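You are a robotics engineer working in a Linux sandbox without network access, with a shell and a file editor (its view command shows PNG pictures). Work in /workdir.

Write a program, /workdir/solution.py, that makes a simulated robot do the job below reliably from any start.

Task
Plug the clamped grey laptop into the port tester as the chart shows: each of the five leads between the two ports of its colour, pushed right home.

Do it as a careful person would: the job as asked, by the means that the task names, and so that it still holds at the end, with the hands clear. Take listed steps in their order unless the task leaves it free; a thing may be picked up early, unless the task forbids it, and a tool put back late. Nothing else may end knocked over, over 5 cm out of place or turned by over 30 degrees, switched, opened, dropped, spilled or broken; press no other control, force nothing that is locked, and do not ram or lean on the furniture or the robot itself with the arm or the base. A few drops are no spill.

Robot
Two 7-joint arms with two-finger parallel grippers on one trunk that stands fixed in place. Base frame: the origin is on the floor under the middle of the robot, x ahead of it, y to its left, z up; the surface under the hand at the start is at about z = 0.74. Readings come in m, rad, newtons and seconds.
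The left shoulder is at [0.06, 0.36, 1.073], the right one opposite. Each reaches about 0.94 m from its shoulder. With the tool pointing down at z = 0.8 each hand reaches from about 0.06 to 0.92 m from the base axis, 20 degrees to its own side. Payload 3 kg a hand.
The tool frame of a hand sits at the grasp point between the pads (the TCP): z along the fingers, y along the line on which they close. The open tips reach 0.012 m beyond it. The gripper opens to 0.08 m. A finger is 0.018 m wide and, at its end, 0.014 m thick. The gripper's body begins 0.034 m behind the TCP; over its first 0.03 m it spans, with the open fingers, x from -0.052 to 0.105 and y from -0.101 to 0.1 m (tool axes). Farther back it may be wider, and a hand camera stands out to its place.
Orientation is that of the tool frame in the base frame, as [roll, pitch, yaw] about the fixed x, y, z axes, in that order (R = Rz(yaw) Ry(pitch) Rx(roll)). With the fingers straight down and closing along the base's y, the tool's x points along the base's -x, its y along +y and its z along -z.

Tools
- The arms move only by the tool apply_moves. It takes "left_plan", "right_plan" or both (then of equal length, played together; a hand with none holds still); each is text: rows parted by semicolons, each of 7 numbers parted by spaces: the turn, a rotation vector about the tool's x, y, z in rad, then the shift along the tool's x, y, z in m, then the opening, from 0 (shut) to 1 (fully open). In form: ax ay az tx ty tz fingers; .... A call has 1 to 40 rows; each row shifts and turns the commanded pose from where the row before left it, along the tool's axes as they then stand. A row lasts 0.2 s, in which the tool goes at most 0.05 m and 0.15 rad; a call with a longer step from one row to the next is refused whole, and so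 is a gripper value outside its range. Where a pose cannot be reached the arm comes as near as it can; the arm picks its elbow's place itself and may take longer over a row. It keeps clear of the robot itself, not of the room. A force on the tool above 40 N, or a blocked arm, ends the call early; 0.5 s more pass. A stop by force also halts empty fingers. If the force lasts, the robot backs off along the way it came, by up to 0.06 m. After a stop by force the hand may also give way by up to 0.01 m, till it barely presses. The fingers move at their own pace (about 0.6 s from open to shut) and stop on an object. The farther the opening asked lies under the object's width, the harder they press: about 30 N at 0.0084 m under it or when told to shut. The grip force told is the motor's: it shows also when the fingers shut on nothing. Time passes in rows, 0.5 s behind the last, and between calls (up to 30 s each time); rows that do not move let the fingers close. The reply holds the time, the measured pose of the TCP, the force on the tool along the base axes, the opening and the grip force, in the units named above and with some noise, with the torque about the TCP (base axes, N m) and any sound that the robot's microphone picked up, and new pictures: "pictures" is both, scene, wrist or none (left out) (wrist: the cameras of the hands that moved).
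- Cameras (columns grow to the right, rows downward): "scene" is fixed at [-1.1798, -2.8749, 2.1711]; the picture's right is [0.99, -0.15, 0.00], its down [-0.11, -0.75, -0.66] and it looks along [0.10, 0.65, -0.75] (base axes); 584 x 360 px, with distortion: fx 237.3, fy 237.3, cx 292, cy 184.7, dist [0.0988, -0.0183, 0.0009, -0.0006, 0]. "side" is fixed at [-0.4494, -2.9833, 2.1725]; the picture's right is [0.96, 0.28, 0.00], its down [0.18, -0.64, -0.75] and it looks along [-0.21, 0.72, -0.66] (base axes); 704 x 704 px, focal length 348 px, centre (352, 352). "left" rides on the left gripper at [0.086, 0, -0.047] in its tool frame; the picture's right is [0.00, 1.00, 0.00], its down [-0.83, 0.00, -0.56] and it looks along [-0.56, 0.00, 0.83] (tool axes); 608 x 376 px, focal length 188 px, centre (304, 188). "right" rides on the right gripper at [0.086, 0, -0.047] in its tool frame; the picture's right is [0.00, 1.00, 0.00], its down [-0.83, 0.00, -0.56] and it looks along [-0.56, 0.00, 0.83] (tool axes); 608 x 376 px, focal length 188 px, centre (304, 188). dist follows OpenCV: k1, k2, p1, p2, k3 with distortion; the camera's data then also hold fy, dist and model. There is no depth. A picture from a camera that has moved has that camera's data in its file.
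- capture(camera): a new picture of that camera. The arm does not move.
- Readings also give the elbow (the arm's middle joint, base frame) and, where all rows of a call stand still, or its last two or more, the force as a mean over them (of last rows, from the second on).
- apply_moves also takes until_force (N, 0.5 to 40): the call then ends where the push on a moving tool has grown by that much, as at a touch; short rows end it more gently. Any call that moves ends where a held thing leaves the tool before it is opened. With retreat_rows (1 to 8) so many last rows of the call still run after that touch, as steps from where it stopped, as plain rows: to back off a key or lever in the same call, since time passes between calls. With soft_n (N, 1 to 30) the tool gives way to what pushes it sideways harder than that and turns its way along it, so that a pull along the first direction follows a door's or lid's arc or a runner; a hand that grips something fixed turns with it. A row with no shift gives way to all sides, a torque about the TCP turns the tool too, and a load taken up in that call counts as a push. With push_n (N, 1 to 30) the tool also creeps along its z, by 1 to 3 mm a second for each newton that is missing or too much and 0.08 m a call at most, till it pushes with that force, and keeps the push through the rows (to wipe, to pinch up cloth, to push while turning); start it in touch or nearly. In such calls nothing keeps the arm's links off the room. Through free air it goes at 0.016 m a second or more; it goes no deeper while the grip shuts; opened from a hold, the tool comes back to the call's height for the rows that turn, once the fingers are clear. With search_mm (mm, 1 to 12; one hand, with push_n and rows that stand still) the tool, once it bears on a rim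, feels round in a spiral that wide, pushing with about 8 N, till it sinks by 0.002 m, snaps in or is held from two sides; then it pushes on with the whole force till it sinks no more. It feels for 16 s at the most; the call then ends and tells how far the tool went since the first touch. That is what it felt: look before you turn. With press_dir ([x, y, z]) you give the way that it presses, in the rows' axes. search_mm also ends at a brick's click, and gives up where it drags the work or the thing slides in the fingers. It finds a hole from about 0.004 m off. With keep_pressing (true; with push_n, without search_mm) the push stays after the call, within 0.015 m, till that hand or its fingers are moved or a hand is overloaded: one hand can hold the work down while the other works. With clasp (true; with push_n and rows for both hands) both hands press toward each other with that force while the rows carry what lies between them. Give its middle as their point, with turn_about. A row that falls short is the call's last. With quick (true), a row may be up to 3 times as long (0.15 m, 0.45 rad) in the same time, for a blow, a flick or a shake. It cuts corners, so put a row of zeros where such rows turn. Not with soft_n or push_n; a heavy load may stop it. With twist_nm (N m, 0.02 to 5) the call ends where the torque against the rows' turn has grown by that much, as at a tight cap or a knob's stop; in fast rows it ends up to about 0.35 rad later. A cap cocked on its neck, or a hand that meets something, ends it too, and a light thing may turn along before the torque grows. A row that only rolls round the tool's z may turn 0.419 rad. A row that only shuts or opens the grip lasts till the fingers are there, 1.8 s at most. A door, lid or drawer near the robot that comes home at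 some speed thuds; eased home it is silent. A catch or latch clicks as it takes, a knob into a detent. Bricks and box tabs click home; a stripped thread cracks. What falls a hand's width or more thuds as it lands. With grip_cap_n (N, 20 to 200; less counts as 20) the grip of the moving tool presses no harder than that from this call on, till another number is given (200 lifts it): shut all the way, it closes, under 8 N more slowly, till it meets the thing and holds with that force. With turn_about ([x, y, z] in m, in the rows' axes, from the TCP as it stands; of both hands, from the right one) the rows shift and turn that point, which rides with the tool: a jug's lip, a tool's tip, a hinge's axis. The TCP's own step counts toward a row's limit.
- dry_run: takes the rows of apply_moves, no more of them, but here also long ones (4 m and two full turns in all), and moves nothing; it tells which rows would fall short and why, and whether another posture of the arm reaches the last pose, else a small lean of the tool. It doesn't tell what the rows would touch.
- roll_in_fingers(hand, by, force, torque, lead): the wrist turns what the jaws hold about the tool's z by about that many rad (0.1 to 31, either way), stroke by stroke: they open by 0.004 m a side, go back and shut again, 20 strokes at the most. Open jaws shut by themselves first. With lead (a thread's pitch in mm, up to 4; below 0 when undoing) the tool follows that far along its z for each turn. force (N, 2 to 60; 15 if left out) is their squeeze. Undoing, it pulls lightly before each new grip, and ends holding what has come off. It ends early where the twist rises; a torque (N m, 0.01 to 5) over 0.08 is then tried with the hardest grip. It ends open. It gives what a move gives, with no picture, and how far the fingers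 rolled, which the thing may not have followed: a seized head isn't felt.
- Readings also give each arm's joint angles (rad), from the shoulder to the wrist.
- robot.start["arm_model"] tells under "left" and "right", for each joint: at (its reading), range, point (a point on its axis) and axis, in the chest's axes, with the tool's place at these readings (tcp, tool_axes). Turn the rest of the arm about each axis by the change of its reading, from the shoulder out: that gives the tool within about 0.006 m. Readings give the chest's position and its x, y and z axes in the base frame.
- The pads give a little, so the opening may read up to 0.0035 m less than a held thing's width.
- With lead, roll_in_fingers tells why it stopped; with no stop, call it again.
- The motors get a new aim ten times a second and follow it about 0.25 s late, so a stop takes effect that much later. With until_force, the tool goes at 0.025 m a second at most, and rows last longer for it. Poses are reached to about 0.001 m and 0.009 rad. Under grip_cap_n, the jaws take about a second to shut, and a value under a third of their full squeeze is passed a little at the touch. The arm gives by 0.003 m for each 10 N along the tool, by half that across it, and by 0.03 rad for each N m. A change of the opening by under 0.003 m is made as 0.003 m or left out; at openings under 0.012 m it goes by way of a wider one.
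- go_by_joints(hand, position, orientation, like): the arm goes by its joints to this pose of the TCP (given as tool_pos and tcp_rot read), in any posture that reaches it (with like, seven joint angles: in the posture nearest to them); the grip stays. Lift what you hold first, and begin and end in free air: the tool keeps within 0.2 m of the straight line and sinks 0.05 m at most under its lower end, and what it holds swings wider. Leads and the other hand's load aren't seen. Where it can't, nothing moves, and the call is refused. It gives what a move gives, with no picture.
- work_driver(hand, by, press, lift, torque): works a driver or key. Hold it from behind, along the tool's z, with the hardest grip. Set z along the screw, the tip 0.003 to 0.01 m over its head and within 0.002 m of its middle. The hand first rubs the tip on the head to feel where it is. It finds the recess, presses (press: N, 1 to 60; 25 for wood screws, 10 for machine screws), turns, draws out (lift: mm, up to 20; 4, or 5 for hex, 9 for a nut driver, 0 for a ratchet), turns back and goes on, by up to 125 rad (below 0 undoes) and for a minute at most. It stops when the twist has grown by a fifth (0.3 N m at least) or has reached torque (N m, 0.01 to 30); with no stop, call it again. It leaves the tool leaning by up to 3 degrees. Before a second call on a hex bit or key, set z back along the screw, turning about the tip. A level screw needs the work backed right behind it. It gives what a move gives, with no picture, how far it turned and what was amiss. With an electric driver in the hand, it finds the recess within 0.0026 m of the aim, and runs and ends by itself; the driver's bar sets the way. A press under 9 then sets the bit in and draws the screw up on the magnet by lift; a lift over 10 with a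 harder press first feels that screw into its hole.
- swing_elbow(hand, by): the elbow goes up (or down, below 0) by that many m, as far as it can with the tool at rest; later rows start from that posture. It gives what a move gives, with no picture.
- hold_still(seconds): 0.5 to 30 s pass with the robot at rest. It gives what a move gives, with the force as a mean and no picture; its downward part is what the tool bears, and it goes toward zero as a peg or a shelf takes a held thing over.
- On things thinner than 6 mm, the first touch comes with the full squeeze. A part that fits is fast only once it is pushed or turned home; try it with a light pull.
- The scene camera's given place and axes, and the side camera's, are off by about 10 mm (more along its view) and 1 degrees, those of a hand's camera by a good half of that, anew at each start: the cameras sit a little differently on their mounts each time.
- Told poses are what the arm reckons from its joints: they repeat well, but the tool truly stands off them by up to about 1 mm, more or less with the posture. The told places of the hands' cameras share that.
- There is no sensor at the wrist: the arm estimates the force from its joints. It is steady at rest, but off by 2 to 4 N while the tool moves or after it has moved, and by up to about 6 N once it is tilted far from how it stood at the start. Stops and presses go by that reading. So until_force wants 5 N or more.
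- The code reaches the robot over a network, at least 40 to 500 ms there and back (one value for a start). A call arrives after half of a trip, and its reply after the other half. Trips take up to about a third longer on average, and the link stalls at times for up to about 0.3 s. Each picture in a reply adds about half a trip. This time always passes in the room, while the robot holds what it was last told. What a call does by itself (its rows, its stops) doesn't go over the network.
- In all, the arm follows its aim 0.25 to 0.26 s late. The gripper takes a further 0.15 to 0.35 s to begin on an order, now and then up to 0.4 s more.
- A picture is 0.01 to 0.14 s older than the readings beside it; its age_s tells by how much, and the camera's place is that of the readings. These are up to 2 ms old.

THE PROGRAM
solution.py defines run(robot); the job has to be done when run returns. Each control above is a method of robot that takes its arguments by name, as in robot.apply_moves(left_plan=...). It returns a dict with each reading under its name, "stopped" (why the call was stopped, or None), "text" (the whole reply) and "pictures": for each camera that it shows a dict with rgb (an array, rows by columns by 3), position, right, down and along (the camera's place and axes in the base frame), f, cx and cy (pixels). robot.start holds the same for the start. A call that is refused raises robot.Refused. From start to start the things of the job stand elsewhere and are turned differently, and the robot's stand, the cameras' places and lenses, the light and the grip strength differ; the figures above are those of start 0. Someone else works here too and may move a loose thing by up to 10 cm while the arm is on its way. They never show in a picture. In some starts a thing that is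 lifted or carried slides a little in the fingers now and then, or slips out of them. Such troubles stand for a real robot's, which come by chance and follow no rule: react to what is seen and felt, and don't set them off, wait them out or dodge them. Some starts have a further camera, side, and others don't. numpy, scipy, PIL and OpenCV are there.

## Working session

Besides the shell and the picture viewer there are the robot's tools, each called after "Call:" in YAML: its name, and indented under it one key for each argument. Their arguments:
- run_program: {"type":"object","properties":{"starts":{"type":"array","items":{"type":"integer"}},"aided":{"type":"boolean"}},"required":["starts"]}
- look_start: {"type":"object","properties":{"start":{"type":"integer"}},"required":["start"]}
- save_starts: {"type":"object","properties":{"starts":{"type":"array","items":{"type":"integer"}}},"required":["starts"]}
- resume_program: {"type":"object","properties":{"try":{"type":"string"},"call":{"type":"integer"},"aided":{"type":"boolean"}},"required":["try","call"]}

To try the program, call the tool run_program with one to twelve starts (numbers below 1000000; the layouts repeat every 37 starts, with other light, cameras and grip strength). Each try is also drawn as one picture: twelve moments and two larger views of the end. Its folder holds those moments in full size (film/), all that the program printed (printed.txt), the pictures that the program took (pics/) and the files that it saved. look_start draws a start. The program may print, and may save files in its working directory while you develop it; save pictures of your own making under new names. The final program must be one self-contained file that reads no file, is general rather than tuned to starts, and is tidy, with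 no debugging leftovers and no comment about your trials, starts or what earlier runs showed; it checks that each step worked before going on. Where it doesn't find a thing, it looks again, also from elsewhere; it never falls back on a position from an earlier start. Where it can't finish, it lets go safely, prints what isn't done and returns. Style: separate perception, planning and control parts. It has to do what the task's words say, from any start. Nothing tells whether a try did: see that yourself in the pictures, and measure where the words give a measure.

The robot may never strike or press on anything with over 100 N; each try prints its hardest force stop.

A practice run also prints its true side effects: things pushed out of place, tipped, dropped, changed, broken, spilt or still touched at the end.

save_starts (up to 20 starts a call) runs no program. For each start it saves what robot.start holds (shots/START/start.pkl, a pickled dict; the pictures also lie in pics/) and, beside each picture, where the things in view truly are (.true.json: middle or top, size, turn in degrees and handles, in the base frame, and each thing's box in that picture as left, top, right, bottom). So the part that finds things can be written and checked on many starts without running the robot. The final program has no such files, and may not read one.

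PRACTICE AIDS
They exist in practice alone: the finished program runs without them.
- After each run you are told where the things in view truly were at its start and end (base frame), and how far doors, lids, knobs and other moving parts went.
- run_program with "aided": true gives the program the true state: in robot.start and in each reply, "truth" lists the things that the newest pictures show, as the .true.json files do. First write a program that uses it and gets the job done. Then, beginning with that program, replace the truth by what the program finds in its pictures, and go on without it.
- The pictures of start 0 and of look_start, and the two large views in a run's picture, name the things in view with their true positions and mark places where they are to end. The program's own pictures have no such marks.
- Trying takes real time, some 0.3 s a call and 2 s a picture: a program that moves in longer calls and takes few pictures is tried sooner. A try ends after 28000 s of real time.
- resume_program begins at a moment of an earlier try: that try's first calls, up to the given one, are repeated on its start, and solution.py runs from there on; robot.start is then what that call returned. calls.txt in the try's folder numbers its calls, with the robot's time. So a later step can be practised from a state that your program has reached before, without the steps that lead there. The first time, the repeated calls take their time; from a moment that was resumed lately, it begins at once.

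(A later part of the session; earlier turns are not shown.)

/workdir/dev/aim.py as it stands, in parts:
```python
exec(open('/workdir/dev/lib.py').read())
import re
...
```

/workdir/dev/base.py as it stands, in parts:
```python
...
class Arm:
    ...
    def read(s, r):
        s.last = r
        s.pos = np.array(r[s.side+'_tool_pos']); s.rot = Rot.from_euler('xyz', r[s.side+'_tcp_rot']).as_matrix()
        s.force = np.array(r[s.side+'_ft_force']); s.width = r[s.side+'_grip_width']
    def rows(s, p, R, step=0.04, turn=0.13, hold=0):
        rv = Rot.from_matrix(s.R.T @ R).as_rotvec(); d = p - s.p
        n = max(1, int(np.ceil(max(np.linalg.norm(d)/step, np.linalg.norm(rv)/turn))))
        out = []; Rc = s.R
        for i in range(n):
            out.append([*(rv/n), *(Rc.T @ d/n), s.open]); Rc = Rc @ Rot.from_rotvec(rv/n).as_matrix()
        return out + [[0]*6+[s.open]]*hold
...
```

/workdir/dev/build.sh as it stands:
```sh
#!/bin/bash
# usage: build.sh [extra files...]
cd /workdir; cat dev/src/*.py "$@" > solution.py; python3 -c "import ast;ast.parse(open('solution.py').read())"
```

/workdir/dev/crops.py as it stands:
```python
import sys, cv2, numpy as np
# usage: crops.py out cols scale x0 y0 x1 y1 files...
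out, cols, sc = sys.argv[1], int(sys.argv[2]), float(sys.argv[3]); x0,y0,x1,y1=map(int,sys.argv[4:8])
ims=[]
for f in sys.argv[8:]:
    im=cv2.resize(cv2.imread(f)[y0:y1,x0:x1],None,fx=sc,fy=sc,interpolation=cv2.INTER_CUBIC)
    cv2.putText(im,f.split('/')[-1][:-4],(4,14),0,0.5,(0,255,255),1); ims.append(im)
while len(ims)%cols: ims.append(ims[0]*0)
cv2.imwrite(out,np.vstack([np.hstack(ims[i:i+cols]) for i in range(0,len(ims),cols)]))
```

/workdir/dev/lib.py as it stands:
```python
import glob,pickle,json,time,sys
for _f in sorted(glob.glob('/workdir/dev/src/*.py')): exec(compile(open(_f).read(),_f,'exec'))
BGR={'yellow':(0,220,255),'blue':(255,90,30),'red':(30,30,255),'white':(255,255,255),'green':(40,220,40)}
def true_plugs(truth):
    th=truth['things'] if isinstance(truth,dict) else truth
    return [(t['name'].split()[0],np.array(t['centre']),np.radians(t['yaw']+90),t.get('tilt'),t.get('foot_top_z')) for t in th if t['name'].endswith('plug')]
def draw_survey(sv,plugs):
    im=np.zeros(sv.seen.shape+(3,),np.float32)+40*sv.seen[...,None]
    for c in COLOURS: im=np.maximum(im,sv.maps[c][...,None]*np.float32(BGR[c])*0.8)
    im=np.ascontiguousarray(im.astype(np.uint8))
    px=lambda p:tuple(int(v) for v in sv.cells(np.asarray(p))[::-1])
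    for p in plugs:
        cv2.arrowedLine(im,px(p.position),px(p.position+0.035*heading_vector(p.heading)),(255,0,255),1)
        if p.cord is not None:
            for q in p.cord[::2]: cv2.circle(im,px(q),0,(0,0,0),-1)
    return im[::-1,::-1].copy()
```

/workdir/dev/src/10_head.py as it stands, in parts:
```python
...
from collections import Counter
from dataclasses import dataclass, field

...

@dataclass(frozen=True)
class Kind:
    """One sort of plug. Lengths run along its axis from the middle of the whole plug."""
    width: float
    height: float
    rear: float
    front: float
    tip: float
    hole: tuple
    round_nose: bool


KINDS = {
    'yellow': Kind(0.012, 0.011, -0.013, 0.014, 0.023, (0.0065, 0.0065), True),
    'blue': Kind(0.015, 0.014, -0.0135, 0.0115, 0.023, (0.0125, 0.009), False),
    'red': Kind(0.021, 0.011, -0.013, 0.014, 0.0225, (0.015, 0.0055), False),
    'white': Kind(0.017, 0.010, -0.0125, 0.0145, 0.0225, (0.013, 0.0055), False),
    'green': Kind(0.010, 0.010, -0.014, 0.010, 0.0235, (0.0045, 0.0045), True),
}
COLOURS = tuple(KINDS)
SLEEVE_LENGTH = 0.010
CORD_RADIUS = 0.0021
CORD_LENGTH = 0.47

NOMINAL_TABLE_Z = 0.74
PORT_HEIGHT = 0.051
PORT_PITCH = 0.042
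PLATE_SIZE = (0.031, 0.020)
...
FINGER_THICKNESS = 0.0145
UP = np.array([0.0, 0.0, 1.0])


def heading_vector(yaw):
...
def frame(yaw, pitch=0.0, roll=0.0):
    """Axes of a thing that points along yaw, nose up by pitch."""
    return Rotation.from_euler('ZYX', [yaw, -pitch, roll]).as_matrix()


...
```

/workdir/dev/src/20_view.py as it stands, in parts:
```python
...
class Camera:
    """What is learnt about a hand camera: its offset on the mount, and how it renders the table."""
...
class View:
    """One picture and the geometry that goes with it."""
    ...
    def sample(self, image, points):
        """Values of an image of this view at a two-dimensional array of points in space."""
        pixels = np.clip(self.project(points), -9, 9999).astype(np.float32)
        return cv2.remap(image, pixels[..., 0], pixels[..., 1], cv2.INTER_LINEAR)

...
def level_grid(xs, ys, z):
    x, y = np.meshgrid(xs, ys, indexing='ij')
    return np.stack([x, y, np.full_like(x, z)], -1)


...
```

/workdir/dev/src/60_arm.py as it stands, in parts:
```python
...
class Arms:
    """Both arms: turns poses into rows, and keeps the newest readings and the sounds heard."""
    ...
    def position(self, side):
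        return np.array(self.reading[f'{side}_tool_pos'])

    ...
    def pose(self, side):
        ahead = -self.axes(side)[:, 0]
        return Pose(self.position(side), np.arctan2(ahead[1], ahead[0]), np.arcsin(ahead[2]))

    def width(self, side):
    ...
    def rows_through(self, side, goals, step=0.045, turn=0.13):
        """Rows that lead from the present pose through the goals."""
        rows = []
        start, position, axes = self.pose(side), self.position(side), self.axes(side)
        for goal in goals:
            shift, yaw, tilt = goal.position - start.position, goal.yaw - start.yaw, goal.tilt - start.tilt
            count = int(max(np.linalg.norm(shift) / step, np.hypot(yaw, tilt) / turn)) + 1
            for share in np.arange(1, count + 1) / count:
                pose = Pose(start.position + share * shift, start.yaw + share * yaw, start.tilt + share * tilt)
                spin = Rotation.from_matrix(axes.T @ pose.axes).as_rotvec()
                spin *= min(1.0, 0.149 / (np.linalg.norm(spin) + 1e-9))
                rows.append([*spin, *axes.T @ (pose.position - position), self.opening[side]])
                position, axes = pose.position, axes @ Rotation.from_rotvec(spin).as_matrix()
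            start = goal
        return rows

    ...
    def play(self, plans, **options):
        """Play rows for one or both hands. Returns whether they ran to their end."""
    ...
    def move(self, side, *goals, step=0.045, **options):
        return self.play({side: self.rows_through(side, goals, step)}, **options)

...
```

```bash
cd /workdir && python3 dev/brief.py runs/011_start{13,32} | cut -c1-150; grep -m2 calib runs/011_start{13,32}/log.txt | cut -c1-150
```

```text
== runs/011_start13

 1 v14 n9 park blu L r [-.028 -.005] h120 y84 t0 c2.22 q0.98 HIGH9 g14.1 OK
 2 v17 n9 inse blu L l [-.093 -.02] h33 y33 t0 c0.3 q0.90 HIGH14 g13.3 c13.3 p-9.6 p-9.7 p-8.7 p-0.8 p3.7 p4.8 p5.2 p5.3 p5.4 p5.3 p4.7 p4.8 FAIL
 3 v22 n8 park yel L l [-.049 .064] h-63 y-18 t0.3 c2.23 q0.98 g11.1 OK
 4 v25 n8 inse yel L l [-.087 .096] h-21 y-21 t0 c0.33 q0.93 g11.1 c11.1 p-8.2 p-0.2S OK
 5 v30 n7 inse gre T r [-.148 .022] h-66 y-66 t0 c0.3 q0.97 g9.2 c9.2 p0.6S OK
 6 v35 n7 inse gre L l [-.073 .029] h-36 y-18 t0 c0.53 q0.96 g9.2 c9.2 p-0.1S OK
 7 v40 n5 inse red L l [-.163 .092] h-69 y-24 t0 c1.48 q0.93 HIGH5 g28.9 FAIL
 8 v43 n6 inse yel T l [-.058 .236] h21 y12 t0.3 c0.53 q0.52 FAIL
 9 v46 n7 inse yel T l [-.056 .238] h24 y15 t0.3 c0.71 q0.55 FAIL
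10 v49 n6 park blu L r [-.177 .154] h102 y111 t0 c2.55 q0.91 g15.5 OK
11 v52 n7 park yel T l [-.056 .237] h27 y18 t0.3 c1.65 q0.56 FAIL
12 v55 n7 inse yel T l [-.056 .237] h27 y18 t0.3 c0.76 q0.55 FAIL
13 v58 n6 inse blu L l [-.1 .113] h9 y9 t0 c0.65 q0.96 g13.3 c13.3 p-10.5 p-10.6 p-10.4 p-10.3 p-10.6 p-10.4 p-10.1 FAIL
14 v63 n6 drag blu L l [-.117 .197] h3 y-3 t0 c2.54 q-inf g3.0 OK
15 v66 n6 inse blu L l [-.112 .143] h9 y9 t0 c0.19 q0.97 g13.3 c13.3 p-10.4 p-10.5 p-10.3 p-10.4 p-10.4 p-10.3 p-10.3 FAIL
16 v71 n6 drag blu L l [-.127 .193] h24 y-2 t0 c2.78 q-inf g3.0 OK
17 v74 n7 park yel T l [-.054 .238] h27 y18 t0.3 c1.65 q0.55 FAIL
18 v77 n5 park blu L l [-.121 .16] h21 y21 t0 c1.09 q0.96 g14.8 OK
19 v80 n7 inse yel T l [-.054 .238] h27 y18 t0.3 c0.79 q0.57 FAIL
20 v83 n7 park yel T l [-.056 .236] h27 y18 t0.3 c1.6 q0.57 FAIL
21 v86 n7 inse yel T l [-.056 .237] h27 y18 t0.3 c0.76 q0.55 FAIL
22 v89 n6 park blu L l [-.12 .14] h3 y3 t0 c1.12 q0.97 g14.8 OK
23 v92 n7 park yel T l [-.059 .235] h27 y18 t0.3 c1.55 q0.56 FAIL
24 v95 n7 inse yel T l [-.055 .237] h27 y18 t0.3 c0.75 q0.56 FAIL
25 v98 n6 inse blu L l [-.121 .13] h3 y3 t0 c0.2 q0.97 g13.3 c13.3 p-10.9 p-10.7 p-11 p-10.9 p-10.5 p-10.6 p-10.7 FAIL
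26 v103 n6 drag blu L l [-.131 .193] h21 y2 t0 c2.57 q-inf g3.0 OK
27 v106 n6 park blu L l [-.123 .15] h12 y12 t0 c1.1 q0.97 g15.2 OK
28 v109 n6 park blu L l [-.122 .138] h3 y3 t0 c1.12 q0.97 g13.3 OK
29 v112 n6 park blu L l [-.121 .139] h3 y3 t0 c1.11 q0.97 g14.8 OK
30 v115 n5 inse blu L l [-.121 .14] h3 y3 t0 c0.18 q0.96 g13.3 c13.3 p-10.8 p-10.8 p-10.7 p-10.5 p-10.3 p-10.4 p-10.2 FAIL
31 v120 n5 drag blu L l [-.132 .194] h21 y11 t0 c2.53 q-inf g3.0 OK
32 v123 n6 park blu L l [-.122 .161] h12 y12 t0 c1.08 q0.97 g15.2 OK
33 v126 n5 park blu L l [-.121 .14] h0 y0 t0 c1.13 q0.97 g13.7 OK
34 v129 n5 inse blu L l [-.121 .141] h3 y3 t0 c0.15 q0.97 g13.3 c13.3 p-9.7 p-9.8 p-9.6 p-9.8 p-9.6 p-9.5 p-9 p-9.4 p-9.4 FAIL
35 v134 n4 drag blu L l [-.134 .195] h27 y14 t0 c2.5 q-inf g3.0 OK
36 v137 n5 park blu L l [-.123 .15] h9 y9 t0 c1.1 q0.97 g14.4 OK
37 v140 n5 park blu L l [-.121 .14] h0 y0 t0 c1.13 q0.97 g13.3 OK
38 v143 n5 inse blu L l [-.122 .141] h0 y0 t0 c0.17 q0.97 g13.3 c13.3 p-10.5 p-10.2 p-10.5 p-10.5 p-10.3 p-10.2 p-10.2 FAIL
39 v148 n6 drag blu L l [-.132 .194] h30 y6 t0 c2.6 q-inf g3.0 OK
40 v151 n6 park blu L l [-.121 .161] h12 y12 t0 c1.09 q0.97 g13.7 OK
41 v154 n6 inse whi T r [-.185 -.144] h123 y123 t0 c1.15 q0.95 g16.3 c16.3 p2S OK
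42 v159 n5 inse whi L r [-.218 -.163] h123 y123 t0.15 c0.86 q0.93 g16.3 c16.3 p3S OK
43 v164 n4 park red L l [-.192 .094] h-120 y-165 t0 c1.67 q0.67 g28.9 FAIL
44 v167 n4 inse red L l [-.191 .098] h-123 y-159 t0 c1.05 q0.66 g22.6 c22.6 p-9.1 p-10.9 p-8.4 p-0.9 p3.9 p4.9 p4.9 p5.2 p8.3 p7.8 p10.7 FAIL
45 v172 n5 drag red L l [-.224 .075] h-96 y-91 t0 c2.79 q-inf g3.0 OK
== runs/011_start32

 1 v14 n10 park blu L r [-.009 -.004] h123 y87 t0 c2.67 q0.98 g14.2 OK
 2 v17 n10 inse blu L r [-.104 -.073] h159 y132 t0 c1.56 q0.91 FAIL
 3 v20 n10 park blu L l [-.104 -.074] h162 y-18 t0 c1.33 q0.84 g17.2 FAIL
 4 v23 n10 inse blu L r [-.102 -.068] h132 y132 t0.15 c1.02 q0.93 FAIL
 5 v26 n10 park blu L r [-.102 -.067] h129 y129 t0 c1.25 q0.94 FAIL
 6 v29 n10 inse blu L r [-.103 -.067] h132 y132 t0.15 c1.03 q0.94 FAIL
 7 v32 n10 park blu L r [-.103 -.067] h129 y129 t0 c1.24 q0.94 g14.3 OK
 8 v35 n10 inse blu L l [-.095 -.076] h-174 y-147 t0 c0.93 q0.86 g13.7 c13.7 p-1.5 p-1.1 p-0.7 p-0.6 p0.7 p2.4 p2.1 p2.4 p2.4 p2.5 p0.5 p0.8 p1.4 p2.2
 9 v40 n10 drag blu T l [-.155 .193] h-102 y-153 t0 c2.47 <hover not reached [0 -0 0.1] stop 19 (left hand): the arm was blocked (forearm on somethi> 
10 v42 n10 drag blu T l [-.155 .193] h-102 y-150 t0 c2.47 <hover not reached [0 -0 0] stop 21 (left hand): the arm was blocked (forearm on somethi> FA
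11 v44 n10 park blu T l [-.155 .194] h-102 y-147 t0 c1.81 q0.90 g13.4 OK
12 v47 n10 inse blu L l [-.161 .238] h-90 y-90 t0 c0.26 q0.93 g15.6 c15.5 p-10.4 p-10.3 p-10.3 p-10.1 p-10.3 p-10.1 p-10.4 FAIL
13 v52 n10 park blu L l [-.147 .24] h-78 y-78 t0 c1.03 q0.94 g16.4 OK
14 v55 n10 inse blu L l [-.172 .265] h-60 y-60 t0 c0 q0.93 g15.9 c15.9 p-8.4 p-8.3 p-8.2 p-7.7 p-8 p-8 p-7.3 p-7.2 p-7.2 p-7 p-7.3 p-7.3 p-7.7 p-7.4 F
15 v60 n10 park blu L l [-.088 .242] h-72 y-54 t0 c1.13 q0.97 g13.3 OK
16 v63 n10 park blu L l [-.096 .241] h-51 y-51 t0 c1.04 q0.96 g14.3 OK
17 v66 n10 inse blu L l [-.096 .24] h-48 y-48 t0 c0 q0.95 g14.7 c14.7 p-10.7 p-10.4 p-10.8 p-10.6 p-10.5 p-10.4 p-10.9 FAIL
18 v71 n10 inse yel L l [-.058 .062] h-42 y-15 t0.15 c0.73 q0.96 g11.2 c11.2 p-11.4 p-1.9S OK
19 v76 n9 park yel T l [-.1 .048] h-39 y-39 t0 c3.56 q0.81 HIGH5 g11.1 OK
20 v79 n9 park yel T l [-.096 -.016] h-24 y-24 t0 c2.54 q0.84 g12.1 OK
21 v82 n9 inse yel T l [-.091 -.106] h-42 y-42 t0.15 c1.09 q0.91 g11.1 c11.1 p-1.8S OK
22 v87 n8 drag blu T l [-.046 -.078] h-9 y5 t0 c2.75 q-inf HIGH4 g2.7 OK pop1
23 v90 n8 park blu L l [-.116 .221] h-141 y-132 t0 c1.06 q0.94 g16.3 OK pop1
24 v93 n8 inse gre T l [-.277 .141] h-99 y-99 t0.3 c0.92 q0.97 g8.8 c8.8 p-2.1S OK pop1
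25 v98 n7 drag gre L l [-.132 .053] h-75 y-12 t0 c3.21 q0.82 g0.0 FAIL pop1
26 v101 n7 drag gre L l [-.13 .059] h12 y25 t0 c2.88 q-inf g2.7 OK pop1
27 v104 n7 inse gre L l [-.231 .047] h21 y21 t0 c0.39 q0.97 g9.1 c9.2 p-13.2 p1.2S OK pop1
28 v109 n6 park red T l [-.193 -.011] h-135 y-153 t0 c2.69 q0.95 HIGH11 HIGH11 HIGH11 FAIL pop1
29 v112 n6 park red T l [-.193 -.011] h-132 y-132 t0 c2.64 q0.92 HIGH11 HIGH11 g20.2 OK pop1
30 v115 n6 inse red T r [-.206 .01] h-60 y-60 t0 c0.04 <hover not reached [0 -0.1 0.1] stop 6 (left hand): the arm was blocked (forearm on somethi> FA
31 v117 n6 inse red T r [-.206 .009] h-63 y-63 t0 c0.08 <hover not reached [0 -0.1 0.1] stop 6 (left hand): the arm was blocked (forearm on somethi> F
32 v119 n6 inse red T r [-.206 .01] h-60 y-60 t0 c0.09 <hover not reached [0 -0.1 0.1] stop 7 (left hand): the arm was blocked; the commanded pose> FA
33 v121 n6 park red T l [-.206 .01] h-63 y-63 t0 c1.09 q0.97 g20.2 OK pop1
34 v124 n6 park red T l [-.204 .007] h-30 y-30 t0 c1.54 q0.97 g20.2 OK pop1
35 v127 n6 inse red T r [-.216 .027] h-21 y-21 t0 c0.87 <hover not reached [0 -0 0.1] stop 6 (left hand): the arm was blocked; the commanded pose> FAI
36 v129 n6 park red T l [-.216 .027] h-21 y-21 t0 c1.56 q0.97 g20.2 OK pop1
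37 v132 n6 inse red T r [-.23 .04] h-21 y-21 t0 c0.18 <hover not reached [0 -0.1 0.1] stop 6 (left hand): the arm was blocked (forearm on somethi> FAI
38 v134 n6 park red T l [-.229 .041] h-21 y-21 t0 c1.19 q0.98 g20.3 OK pop1
39 v137 n6 park red T l [-.227 .038] h-18 y-18 t0 c1.55 q0.97 g20.2 OK pop1
40 v140 n6 park red T l [-.244 .06] h-30 y-30 t0 c1.45 q0.98 g20.2 OK pop1
41 v143 n6 inse red T r [-.246 .081] h-45 y-45 t0 c0.45 <hover not reached [0.1 -0.1 0.1] stop 5 (left hand): the arm was blocked (forearm on somet> F
42 v145 n6 park red T l [-.246 .081] h-45 y-54 t0 c1.36 q0.96 g20.2 OK pop1
43 v148 n6 park red T l [-.242 .102] h-39 y-39 t0 c1.37 q0.97 g20.3 OK pop1
44 v151 n6 drag red L l [-.162 -.03] h-123 y-111 t0 c2.92 q-inf g3.2 OK pop1
45 v154 n6 drag whi L r [-.191 -.103] h96 y95 t0 c2.71 <hover not reached [0 -0 0.1] stop 5 (left passed its limit a> FAIL pop1
runs/011_start13/log.txt:  17.4 calibrated left 23 [0.6766 0.1253 0.7902] -0.005622 [-0.0007 -0.0023 -0.0026 -0.0111 -0.001 0.0038]
runs/011_start13/log.txt:  17.4 calibrated right 23 [0.6773 -0.1785 0.7911] 0.002525 [0.0087 0.0015 -0.0039 0.0017 -0.0099 -0.0027]
runs/011_start32/log.txt:  16.1 calibrated left 22 [0.6259 0.1254 0.7904] -0.008335 [0.0006 0.0028 -0.0058 0.0104 0.0074 -0.0042]
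runs/011_start32/log.txt:  16.1 calibrated right 23 [0.6264 -0.1819 0.7926] -0.004469 [0.0018 -0.0031 0.0024 -0.0019 0.0013 0.0134]
```

```bash
cd /workdir && R=runs/011_start13; S=runs/011_start32; python3 dev/crops.py view/a.png 3 1.0 0 0 608 330 $R/v013.png $R/v016.png $R/v017.png $R/v020.png $R/v056.png $R/v058.png $S/v013.png $S/v016.png $S/v017.png $S/v034.png $S/v038.png $S/v045.png
```

```text
(no output)
```

View /workdir/view/a.png

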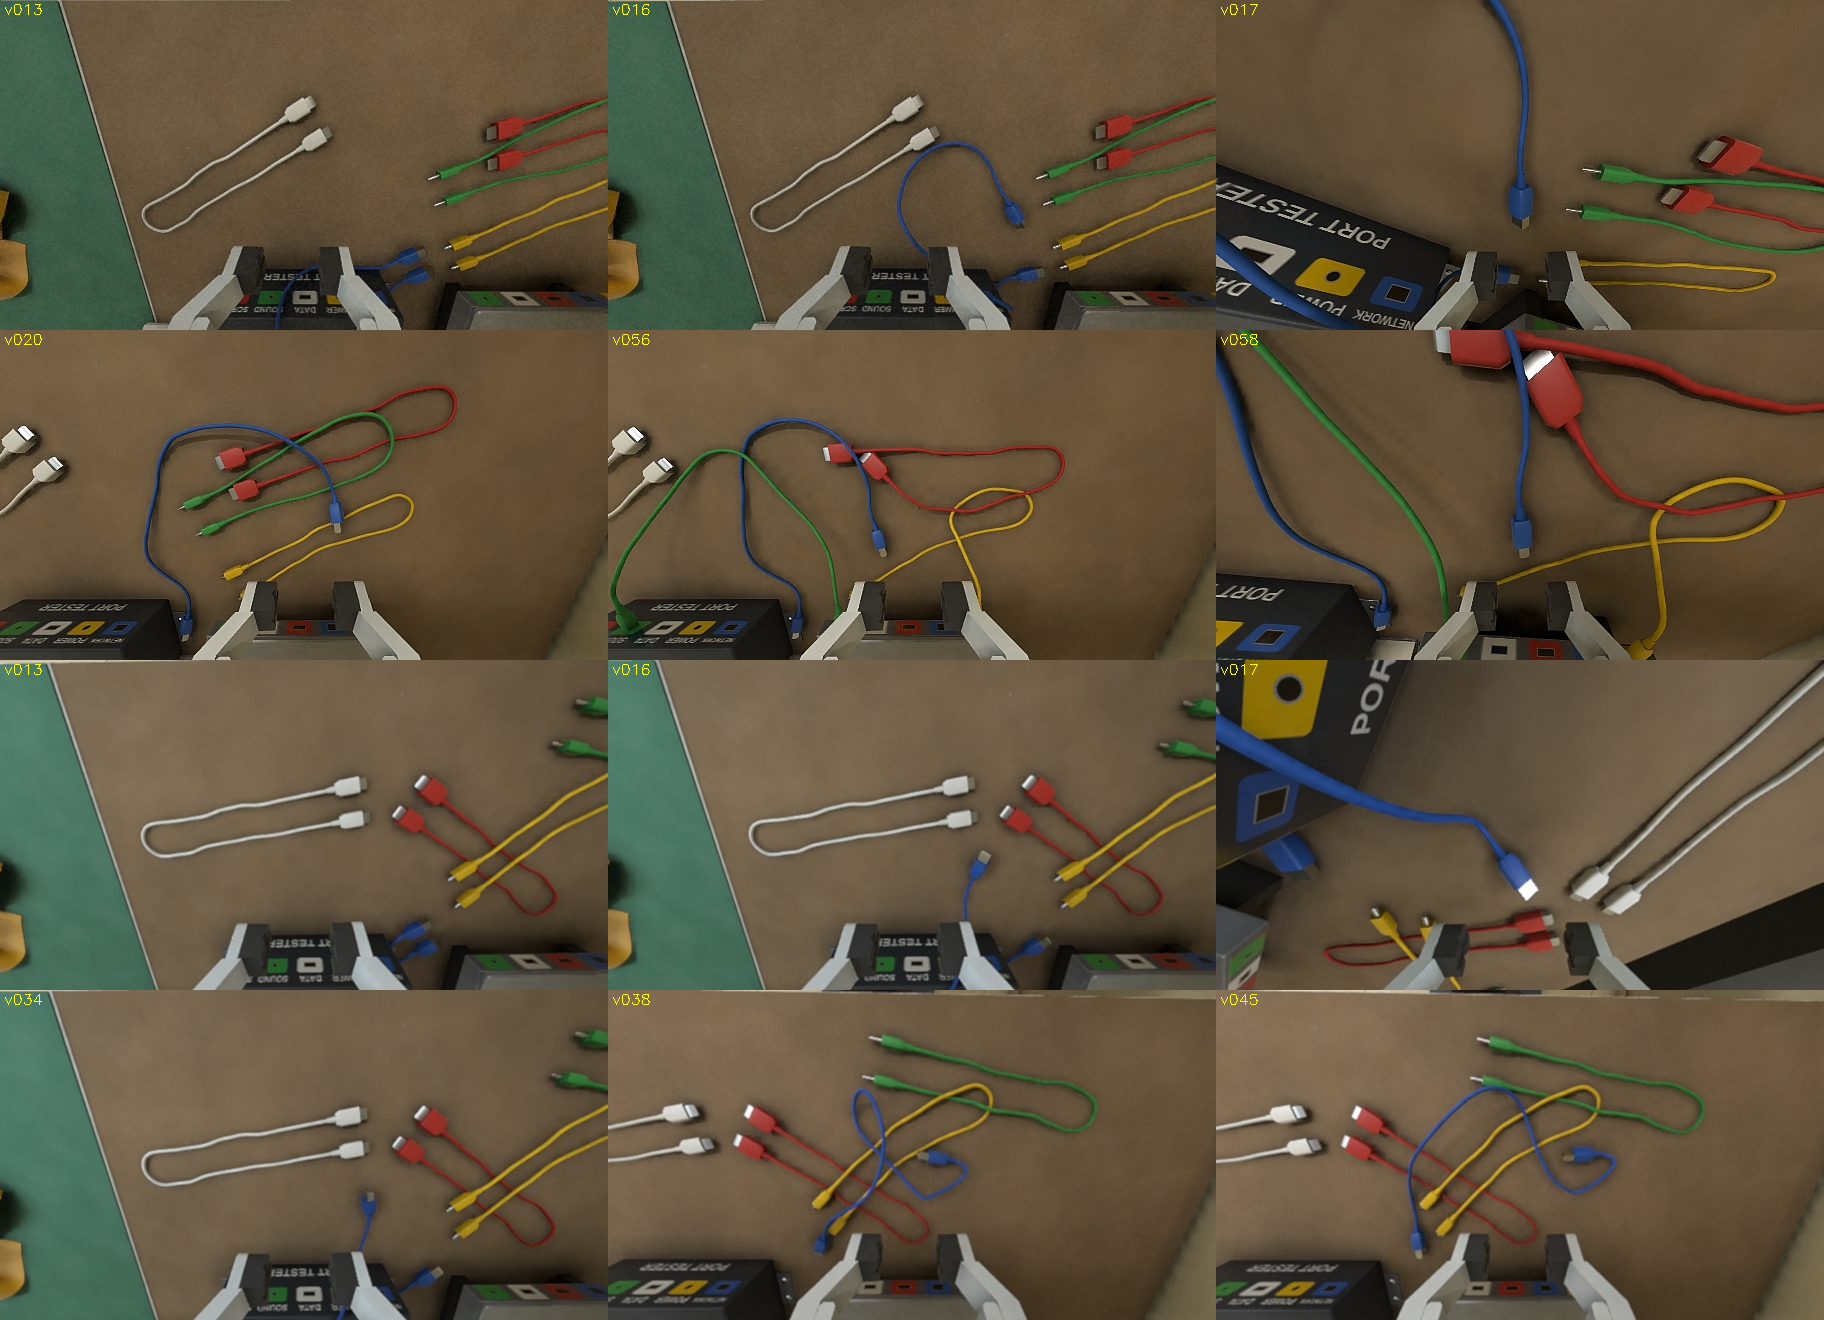

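```bash
cd /workdir && python3 - <<'EOF'
h=open('dev/src/10_head.py').read()
a=h.index('@dataclass(frozen=True)\nclass Pose')
h=h[:a]+'''@dataclass(frozen=True)
class Pose:
    """A hand with its fingers down and its camera looking along yaw.

    The tips are swung ahead by tilt, and then to the left by roll.
    """
    position: np.ndarray
    yaw: float = 0.0
    tilt: float = 0.0
    roll: float = 0.0

    @property
    def angles(self):
        return np.array([self.yaw, self.tilt, self.roll])

    @property
    def axes(self):
        return frame(self.yaw, 0.0, self.roll) @ frame(0.0, self.tilt) @ FINGERS_DOWN

    def shifted(self, offset):
        return replace(self, position=self.position + offset)

    def at_height(self, z):
        return self.shifted(UP * (z - self.position[2]))


'''
h=h.replace("import dataclass, field","import dataclass, field, replace").replace("UP = np.array([0.0, 0.0, 1.0])\n","UP = np.array([0.0, 0.0, 1.0])\nFINGERS_DOWN = np.diag([-1.0, 1.0, -1.0])\n")
open('dev/src/10_head.py','w').write(h)
s=open('dev/src/60_arm.py').read()
s=s.replace('''        ahead = -self.axes(side)[:, 0]
        return Pose(self.position(side), np.arctan2(ahead[1], ahead[0]), np.arcsin(ahead[2]))
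''','''        yaw, roll, dip = Rotation.from_matrix(self.axes(side) @ FINGERS_DOWN).as_euler('ZXY')
        return Pose(self.position(side), yaw, -dip, roll)
''')
s=s.replace('''            shift, yaw, tilt = goal.position - start.position, goal.yaw - start.yaw, goal.tilt - start.tilt
            count = int(max(np.linalg.norm(shift) / step, np.hypot(yaw, tilt) / turn)) + 1
''','''            shift, swing = goal.position - start.position, goal.angles - start.angles
            count = int(max(np.linalg.norm(shift) / step, np.linalg.norm(swing) / turn)) + 1
''').replace("Pose(start.position + share * shift, start.yaw + share * yaw, start.tilt + share * tilt)","Pose(start.position + share * shift, *start.angles + share * swing)")
open('dev/src/60_arm.py','w').write(s)
EOF
cat > dev/exp_elbow.py <<'EOF'


def run(robot):
    arms=Arms(robot); out=open('log.txt','w')
    def go(x,y,z,yaw,tilt=0,side='left'):
        g=Pose(np.array([x,y,z]),np.radians(yaw),tilt); rows=arms.rows_through(side,[g]); mx=0
        for i in range(0,len(rows),6):
            arms.play({side:rows[i:i+6]}); mx=max(mx,abs(arms.reading[side+'_elbow'][1]))
        r=arms.reading
        print(side[0],x,y,z,yaw,tilt,'err',round(np.linalg.norm(arms.position(side)-g.position),3),round(np.degrees(arms.pose(side).yaw)-yaw),'elbow',np.round(r[side+'_elbow'],2),'max',round(mx,2),np.round(r[side+'_joint angles'],2),r['stopped'] or '',file=out,flush=True)
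    arms.move('right',Pose(np.array([0.4,-0.45,1.05])))
    go(.45,.13,.9,0,-.3); go(.36,.33,1.02,0); go(.45,.13,.9,0,-.3); go(.33,.0,.85,0); go(.33,.0,.85,-90); go(.33,.0,.85,40); go(.45,.13,.9,0,-.3); go(.36,.33,1.02,0)
    go(.45,.13,.9,0,-.3); go(.47,.17,.85,-150); go(.45,.13,.9,0,-.3); go(.36,.33,1.02,0); go(.45,.13,.9,0,-.3); go(.5,-.1,.85,60); go(.55,.2,.85,0);  go(.45,.13,.9,0,-.3); go(.45,.25,1.1,0); go(.45,.13,.9,0,-.3);go(.3,.1,.85,-110);go(.45,.13,.9,0,-.3)
    r=robot.swing_elbow(hand='left',by=0.05); print(r['text'][:200],r['left_elbow'],r['left_joint angles'],file=out)
    r=robot.swing_elbow(hand='left',by=-0.05); print(r['left_elbow'],r['left_joint angles'],file=out)
    print(robot.start['arm_model']['left'],file=out)
    print(robot.dry_run(left_plan='0 0 0 -0.6 0 0 1')['text'],file=out)
EOF
dev/build.sh dev/exp_elbow.py
python3 - <<'EOF'
exec(open('/workdir/dev/lib.py').read())
ims=[]
for st in (1,32,6):
    r=pickle.load(open(f'runs/011_start{st}/rec.pkl','rb')); v=r['views'][0]; cam=Camera(); cam.mount,cam.table_rgb=r['cameras']['left']
    vw=View(dict(v['pic'],rgb=cv2.imread(f'runs/011_start{st}/'+v['file'])),cam); c=r['devices'][0][0]
    im=vw.sample(vw.rgb,level_grid(c[0]+np.arange(0.1,-0.4,-0.002),c[1]+np.arange(0.6,-0.1,-0.002),0.74))
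    for k in range(0,350,50): cv2.line(im,(k,0),(k,10),(0,0,255),1); cv2.putText(im,'%.1f'%(0.6-k*.002),(k,22),0,.4,(0,0,255))
    ims.append(im); print(st,c)
cv2.imwrite('view/a.png',np.hstack(ims))
EOF
```

```text
1 [0.57646468 0.12466618 0.78988202]
32 [0.62585713 0.12536037 0.79044378]
6 [0.77735991 0.27473922 0.79143058]
```

Call:
run_program:
  starts: [6]

```text
start 6: the program ran to its end; ended at 71 s after 40 calls; force stops 0; side effects: none; picture: runs/012_start6/film.png
truly, at the start (base frame, m): yellow power lead middle [0.763, 0.239, 0.743]; yellow power plug middle [0.704, 0.111, 0.745], turned 147.0 degrees; yellow power plug middle [0.672, 0.132, 0.745], turned 147.0 degrees; blue network lead middle [0.741, -0.183, 0.743]; blue network plug middle [0.729, -0.041, 0.747], turned 13.0 degrees; blue network plug middle [0.692, -0.049, 0.747], turned 13.0 degrees; red screen lead middle [0.634, 0.234, 0.743]; red screen plug middle [0.61, 0.096, 0.745], turned 163.0 degrees; red screen plug middle [0.574, 0.107, 0.745], turned 163.0 degrees; white data lead middle [0.565, -0.172, 0.743]; white data plug middle [0.572, -0.031, 0.745], turned 5.0 degrees; white data plug middle [0.534, -0.034, 0.745], turned 5.0 degrees; green sound lead middle [0.491, 0.339, 0.742]; green sound plug middle [0.53, 0.201, 0.745], turned -172.0 degrees; green sound plug middle [0.492, 0.196, 0.745], turned -172.0 degrees
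truly, at the end (base frame, m): yellow power lead middle [0.763, 0.239, 0.743]; yellow power plug middle [0.704, 0.111, 0.745], turned 147.0 degrees; yellow power plug middle [0.672, 0.132, 0.745], turned 147.0 degrees; blue network lead middle [0.741, -0.183, 0.743]; blue network plug middle [0.729, -0.041, 0.747], turned 13.0 degrees; blue network plug middle [0.692, -0.049, 0.747], turned 13.0 degrees; red screen lead middle [0.634, 0.234, 0.743]; red screen plug middle [0.61, 0.096, 0.745], turned 163.0 degrees; red screen plug middle [0.574, 0.107, 0.745], turned 163.0 degrees; white data lead middle [0.565, -0.172, 0.743]; white data plug middle [0.572, -0.031, 0.745], turned 5.0 degrees; white data plug middle [0.534, -0.034, 0.745], turned 5.0 degrees; green sound lead middle [0.491, 0.339, 0.742]; green sound plug middle [0.53, 0.201, 0.745], turned -172.0 degrees; green sound plug middle [0.492, 0.196, 0.745], turned -172.0 degrees; yellow cloth middle [0.716, -0.495, 0.755], its own corners [[0.674, -0.451, 0.741], [0.633, -0.519, 0.748], [0.814, -0.573, 0.741], [0.738, -0.433, 0.741]], 30% lying open
```

View /workdir/view/a.png

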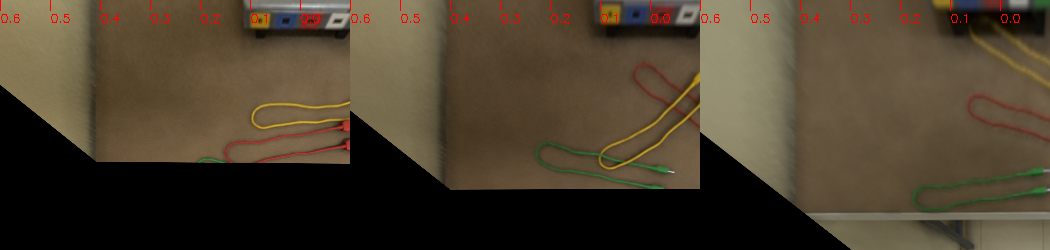

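```bash
cd /workdir && cut -c1-1500 runs/012_start6/log.txt
```

```text
l 0.45 0.13 0.9 0 -0.3 err 0.001 0 elbow [0.17 0.31 1.38] max 0.31 [0.23 0.13 0.26 2.35 0.13 0.93 0.4 ] 
l 0.36 0.33 1.02 0 0 err 0.002 0 elbow [-0.1   0.37  1.36] max 0.37 [ 0.06 -0.75  0.03  2.88  0.04  1.01  0.06] 
l 0.45 0.13 0.9 0 -0.3 err 0.001 0 elbow [0.17 0.31 1.38] max 0.31 [0.22 0.14 0.27 2.36 0.13 0.93 0.4 ] 
l 0.33 0.0 0.85 0 0 err 0.001 0 elbow [0.16 0.27 1.37] max 0.27 [ 0.52  0.17  0.38  2.56 -0.16  0.43  1.04] 
l 0.33 0.0 0.85 -90 0 err 0.0 0 elbow [0.17 0.28 1.37] max 0.28 [ 0.3   0.18  0.59  2.56 -0.26  0.44 -0.46] 
l 0.33 0.0 0.85 40 0 err 0.001 0 elbow [0.15 0.27 1.37] max 0.28 [ 0.62  0.16  0.29  2.57 -0.1   0.43  1.69] 
l 0.45 0.13 0.9 0 -0.3 err 0.0 0 elbow [0.17 0.31 1.38] max 0.31 [0.26 0.14 0.23 2.35 0.14 0.93 0.39] 
l 0.36 0.33 1.02 0 0 err 0.001 0 elbow [-0.1   0.37  1.36] max 0.37 [ 0.08 -0.76  0.02  2.88  0.02  1.01  0.09] 
l 0.45 0.13 0.9 0 -0.3 err 0.0 0 elbow [0.17 0.31 1.38] max 0.31 [0.25 0.13 0.24 2.36 0.14 0.92 0.39] 
l 0.47 0.17 0.85 -150 0 err 0.001 0 elbow [0.19 0.33 1.37] max 0.33 [ 0.    0.17  0.41  2.56 -0.16  0.44 -2.06] 
l 0.45 0.13 0.9 0 -0.3 err 0.001 0 elbow [0.17 0.31 1.38] max 0.32 [0.25 0.13 0.24 2.36 0.14 0.92 0.39] 
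l 0.36 0.33 1.02 0 0 err 0.002 0 elbow [-0.1   0.37  1.36] max 0.37 [ 0.08 -0.76  0.03  2.88  0.02  1.02  0.08] 
l 0.45 0.13 0.9 0 -0.3 err 0.002 0 elbow [0.17 0.31 1.38] max 0.31 [0.24 0.13 0.25 2.35 0.14 0.93 0.4 ] 
l 0.5 -0.1 0.85 60 0 err 0.001 0 elbow [0.23 0.2  1.3 ] max 0.25 [ 0.74  0.56  0.07  1.88 -0.06  0.71  1.9 ] 
l 0.55 0.2 0.85 0 0 err 0.001 0 elbow [0.23 0.32 1.35] max 0.32 [ 0.14  0.29  0.16  2.35 -0.09  0.5   0.38] 
l 0.45 0.13 0.9 0 -0.3 err 0.0 0 elbow [0.17 0.31 1.38] max 0.31 [0.2  0.13 0.3  2.36 0.12 0.93 0.41] 
l 0.45 0.25 1.1 0 0 err 0.001 0 elbow [-0.01  0.35  1.39] max 0.35 [ 0.1  -0.46  0.16  2.46  0.08  1.15  0.2 ] 
l 0.45 0.13 0.9 0 -0.3 err 0.002 0 elbow [0.18 0.31 1.38] max 0.31 [0.19 0.14 0.29 2.35 0.12 0.93 0.41] 
l 0.3 0.1 0.85 -110 0 err 0.0 0 elbow [0.1  0.31 1.39] max 0.31 [ 0.42 -0.07  0.43  2.88  0.07  0.32 -1.15] 
l 0.45 0.13 0.9 0 -0.3 err 0.001 0 elbow [0.17 0.31 1.37] max 0.31 [0.2  0.14 0.29 2.35 0.13 0.93 0.4 ] 
t: 69.2
left_tool_pos: [0.4503, 0.1307, 0.8999]
left_tcp_rot: [-3.14, -0.306, 3.14]
left_ft_force: [-0.3, 0.6, -1.3]
left_torque: [-0.07, 0.12, 0.03]
left_grip_width: 0.0801
left_grip_force: 0.0
left_ [0.174, 0.313, 1.375] [0.199, 0.136, 0.288, 2.354, 0.131, 0.93, 0.396]
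[0.248, 0.456, 1.3229] [-0.866, 0.607, 1.358, 2.33, -0.517, 1.031, 0.881]
{'at': [0.05009, -0.63495, 0.01571, 2.6817, 0.01082, 1.09432, 0.0576], 'range': [[-2.86234, 2.86234], [-1.72788, 1.72788], [-2.86234, 2.86234], [0.10472, 3.03687], [-2.86234, 2.86234], [-0.57596, 3.12414], [-3.64774, 2.07694]], 'point': [[0.06, 0.36, 0.0], [0.06, 0.36, 0.0], [-0.1272, 0.3694, 0.2544], [-0.0609, 0.3648, 0.3033], [0.3175, 0.3419, 0.2007], [0.3175, 0.3419, 0.2007], [0.4054, 0.3368, 0.0937]], 'axis': [[0.0, 0.0, -1.0], [0.0501, 0.9987, 0.0], [0.5924, -0.0297, -0.8051], [0.0627, 0.998, 0.0093], [-0.8873, 0.0515, 0.4583], [0.0577, 0.9983, -0.0003], [-0.0003, 0.0003, 1.0]], 'slides': [False, False, False, False, False, False, False], 'tcp': [0.4054, 0.3368, -0.0063], 'tool_axes': [[-1.0, 0.0003, -0.0003], [0.0003, 1.0, -0.0003], [0.0003, -0.0003, -1.0]]}
left hand would fall short: row 1 (row 1: the arm is stretched; short by 0.269 m and 0.0 rad; no clear posture reaches the last pose from here)
```

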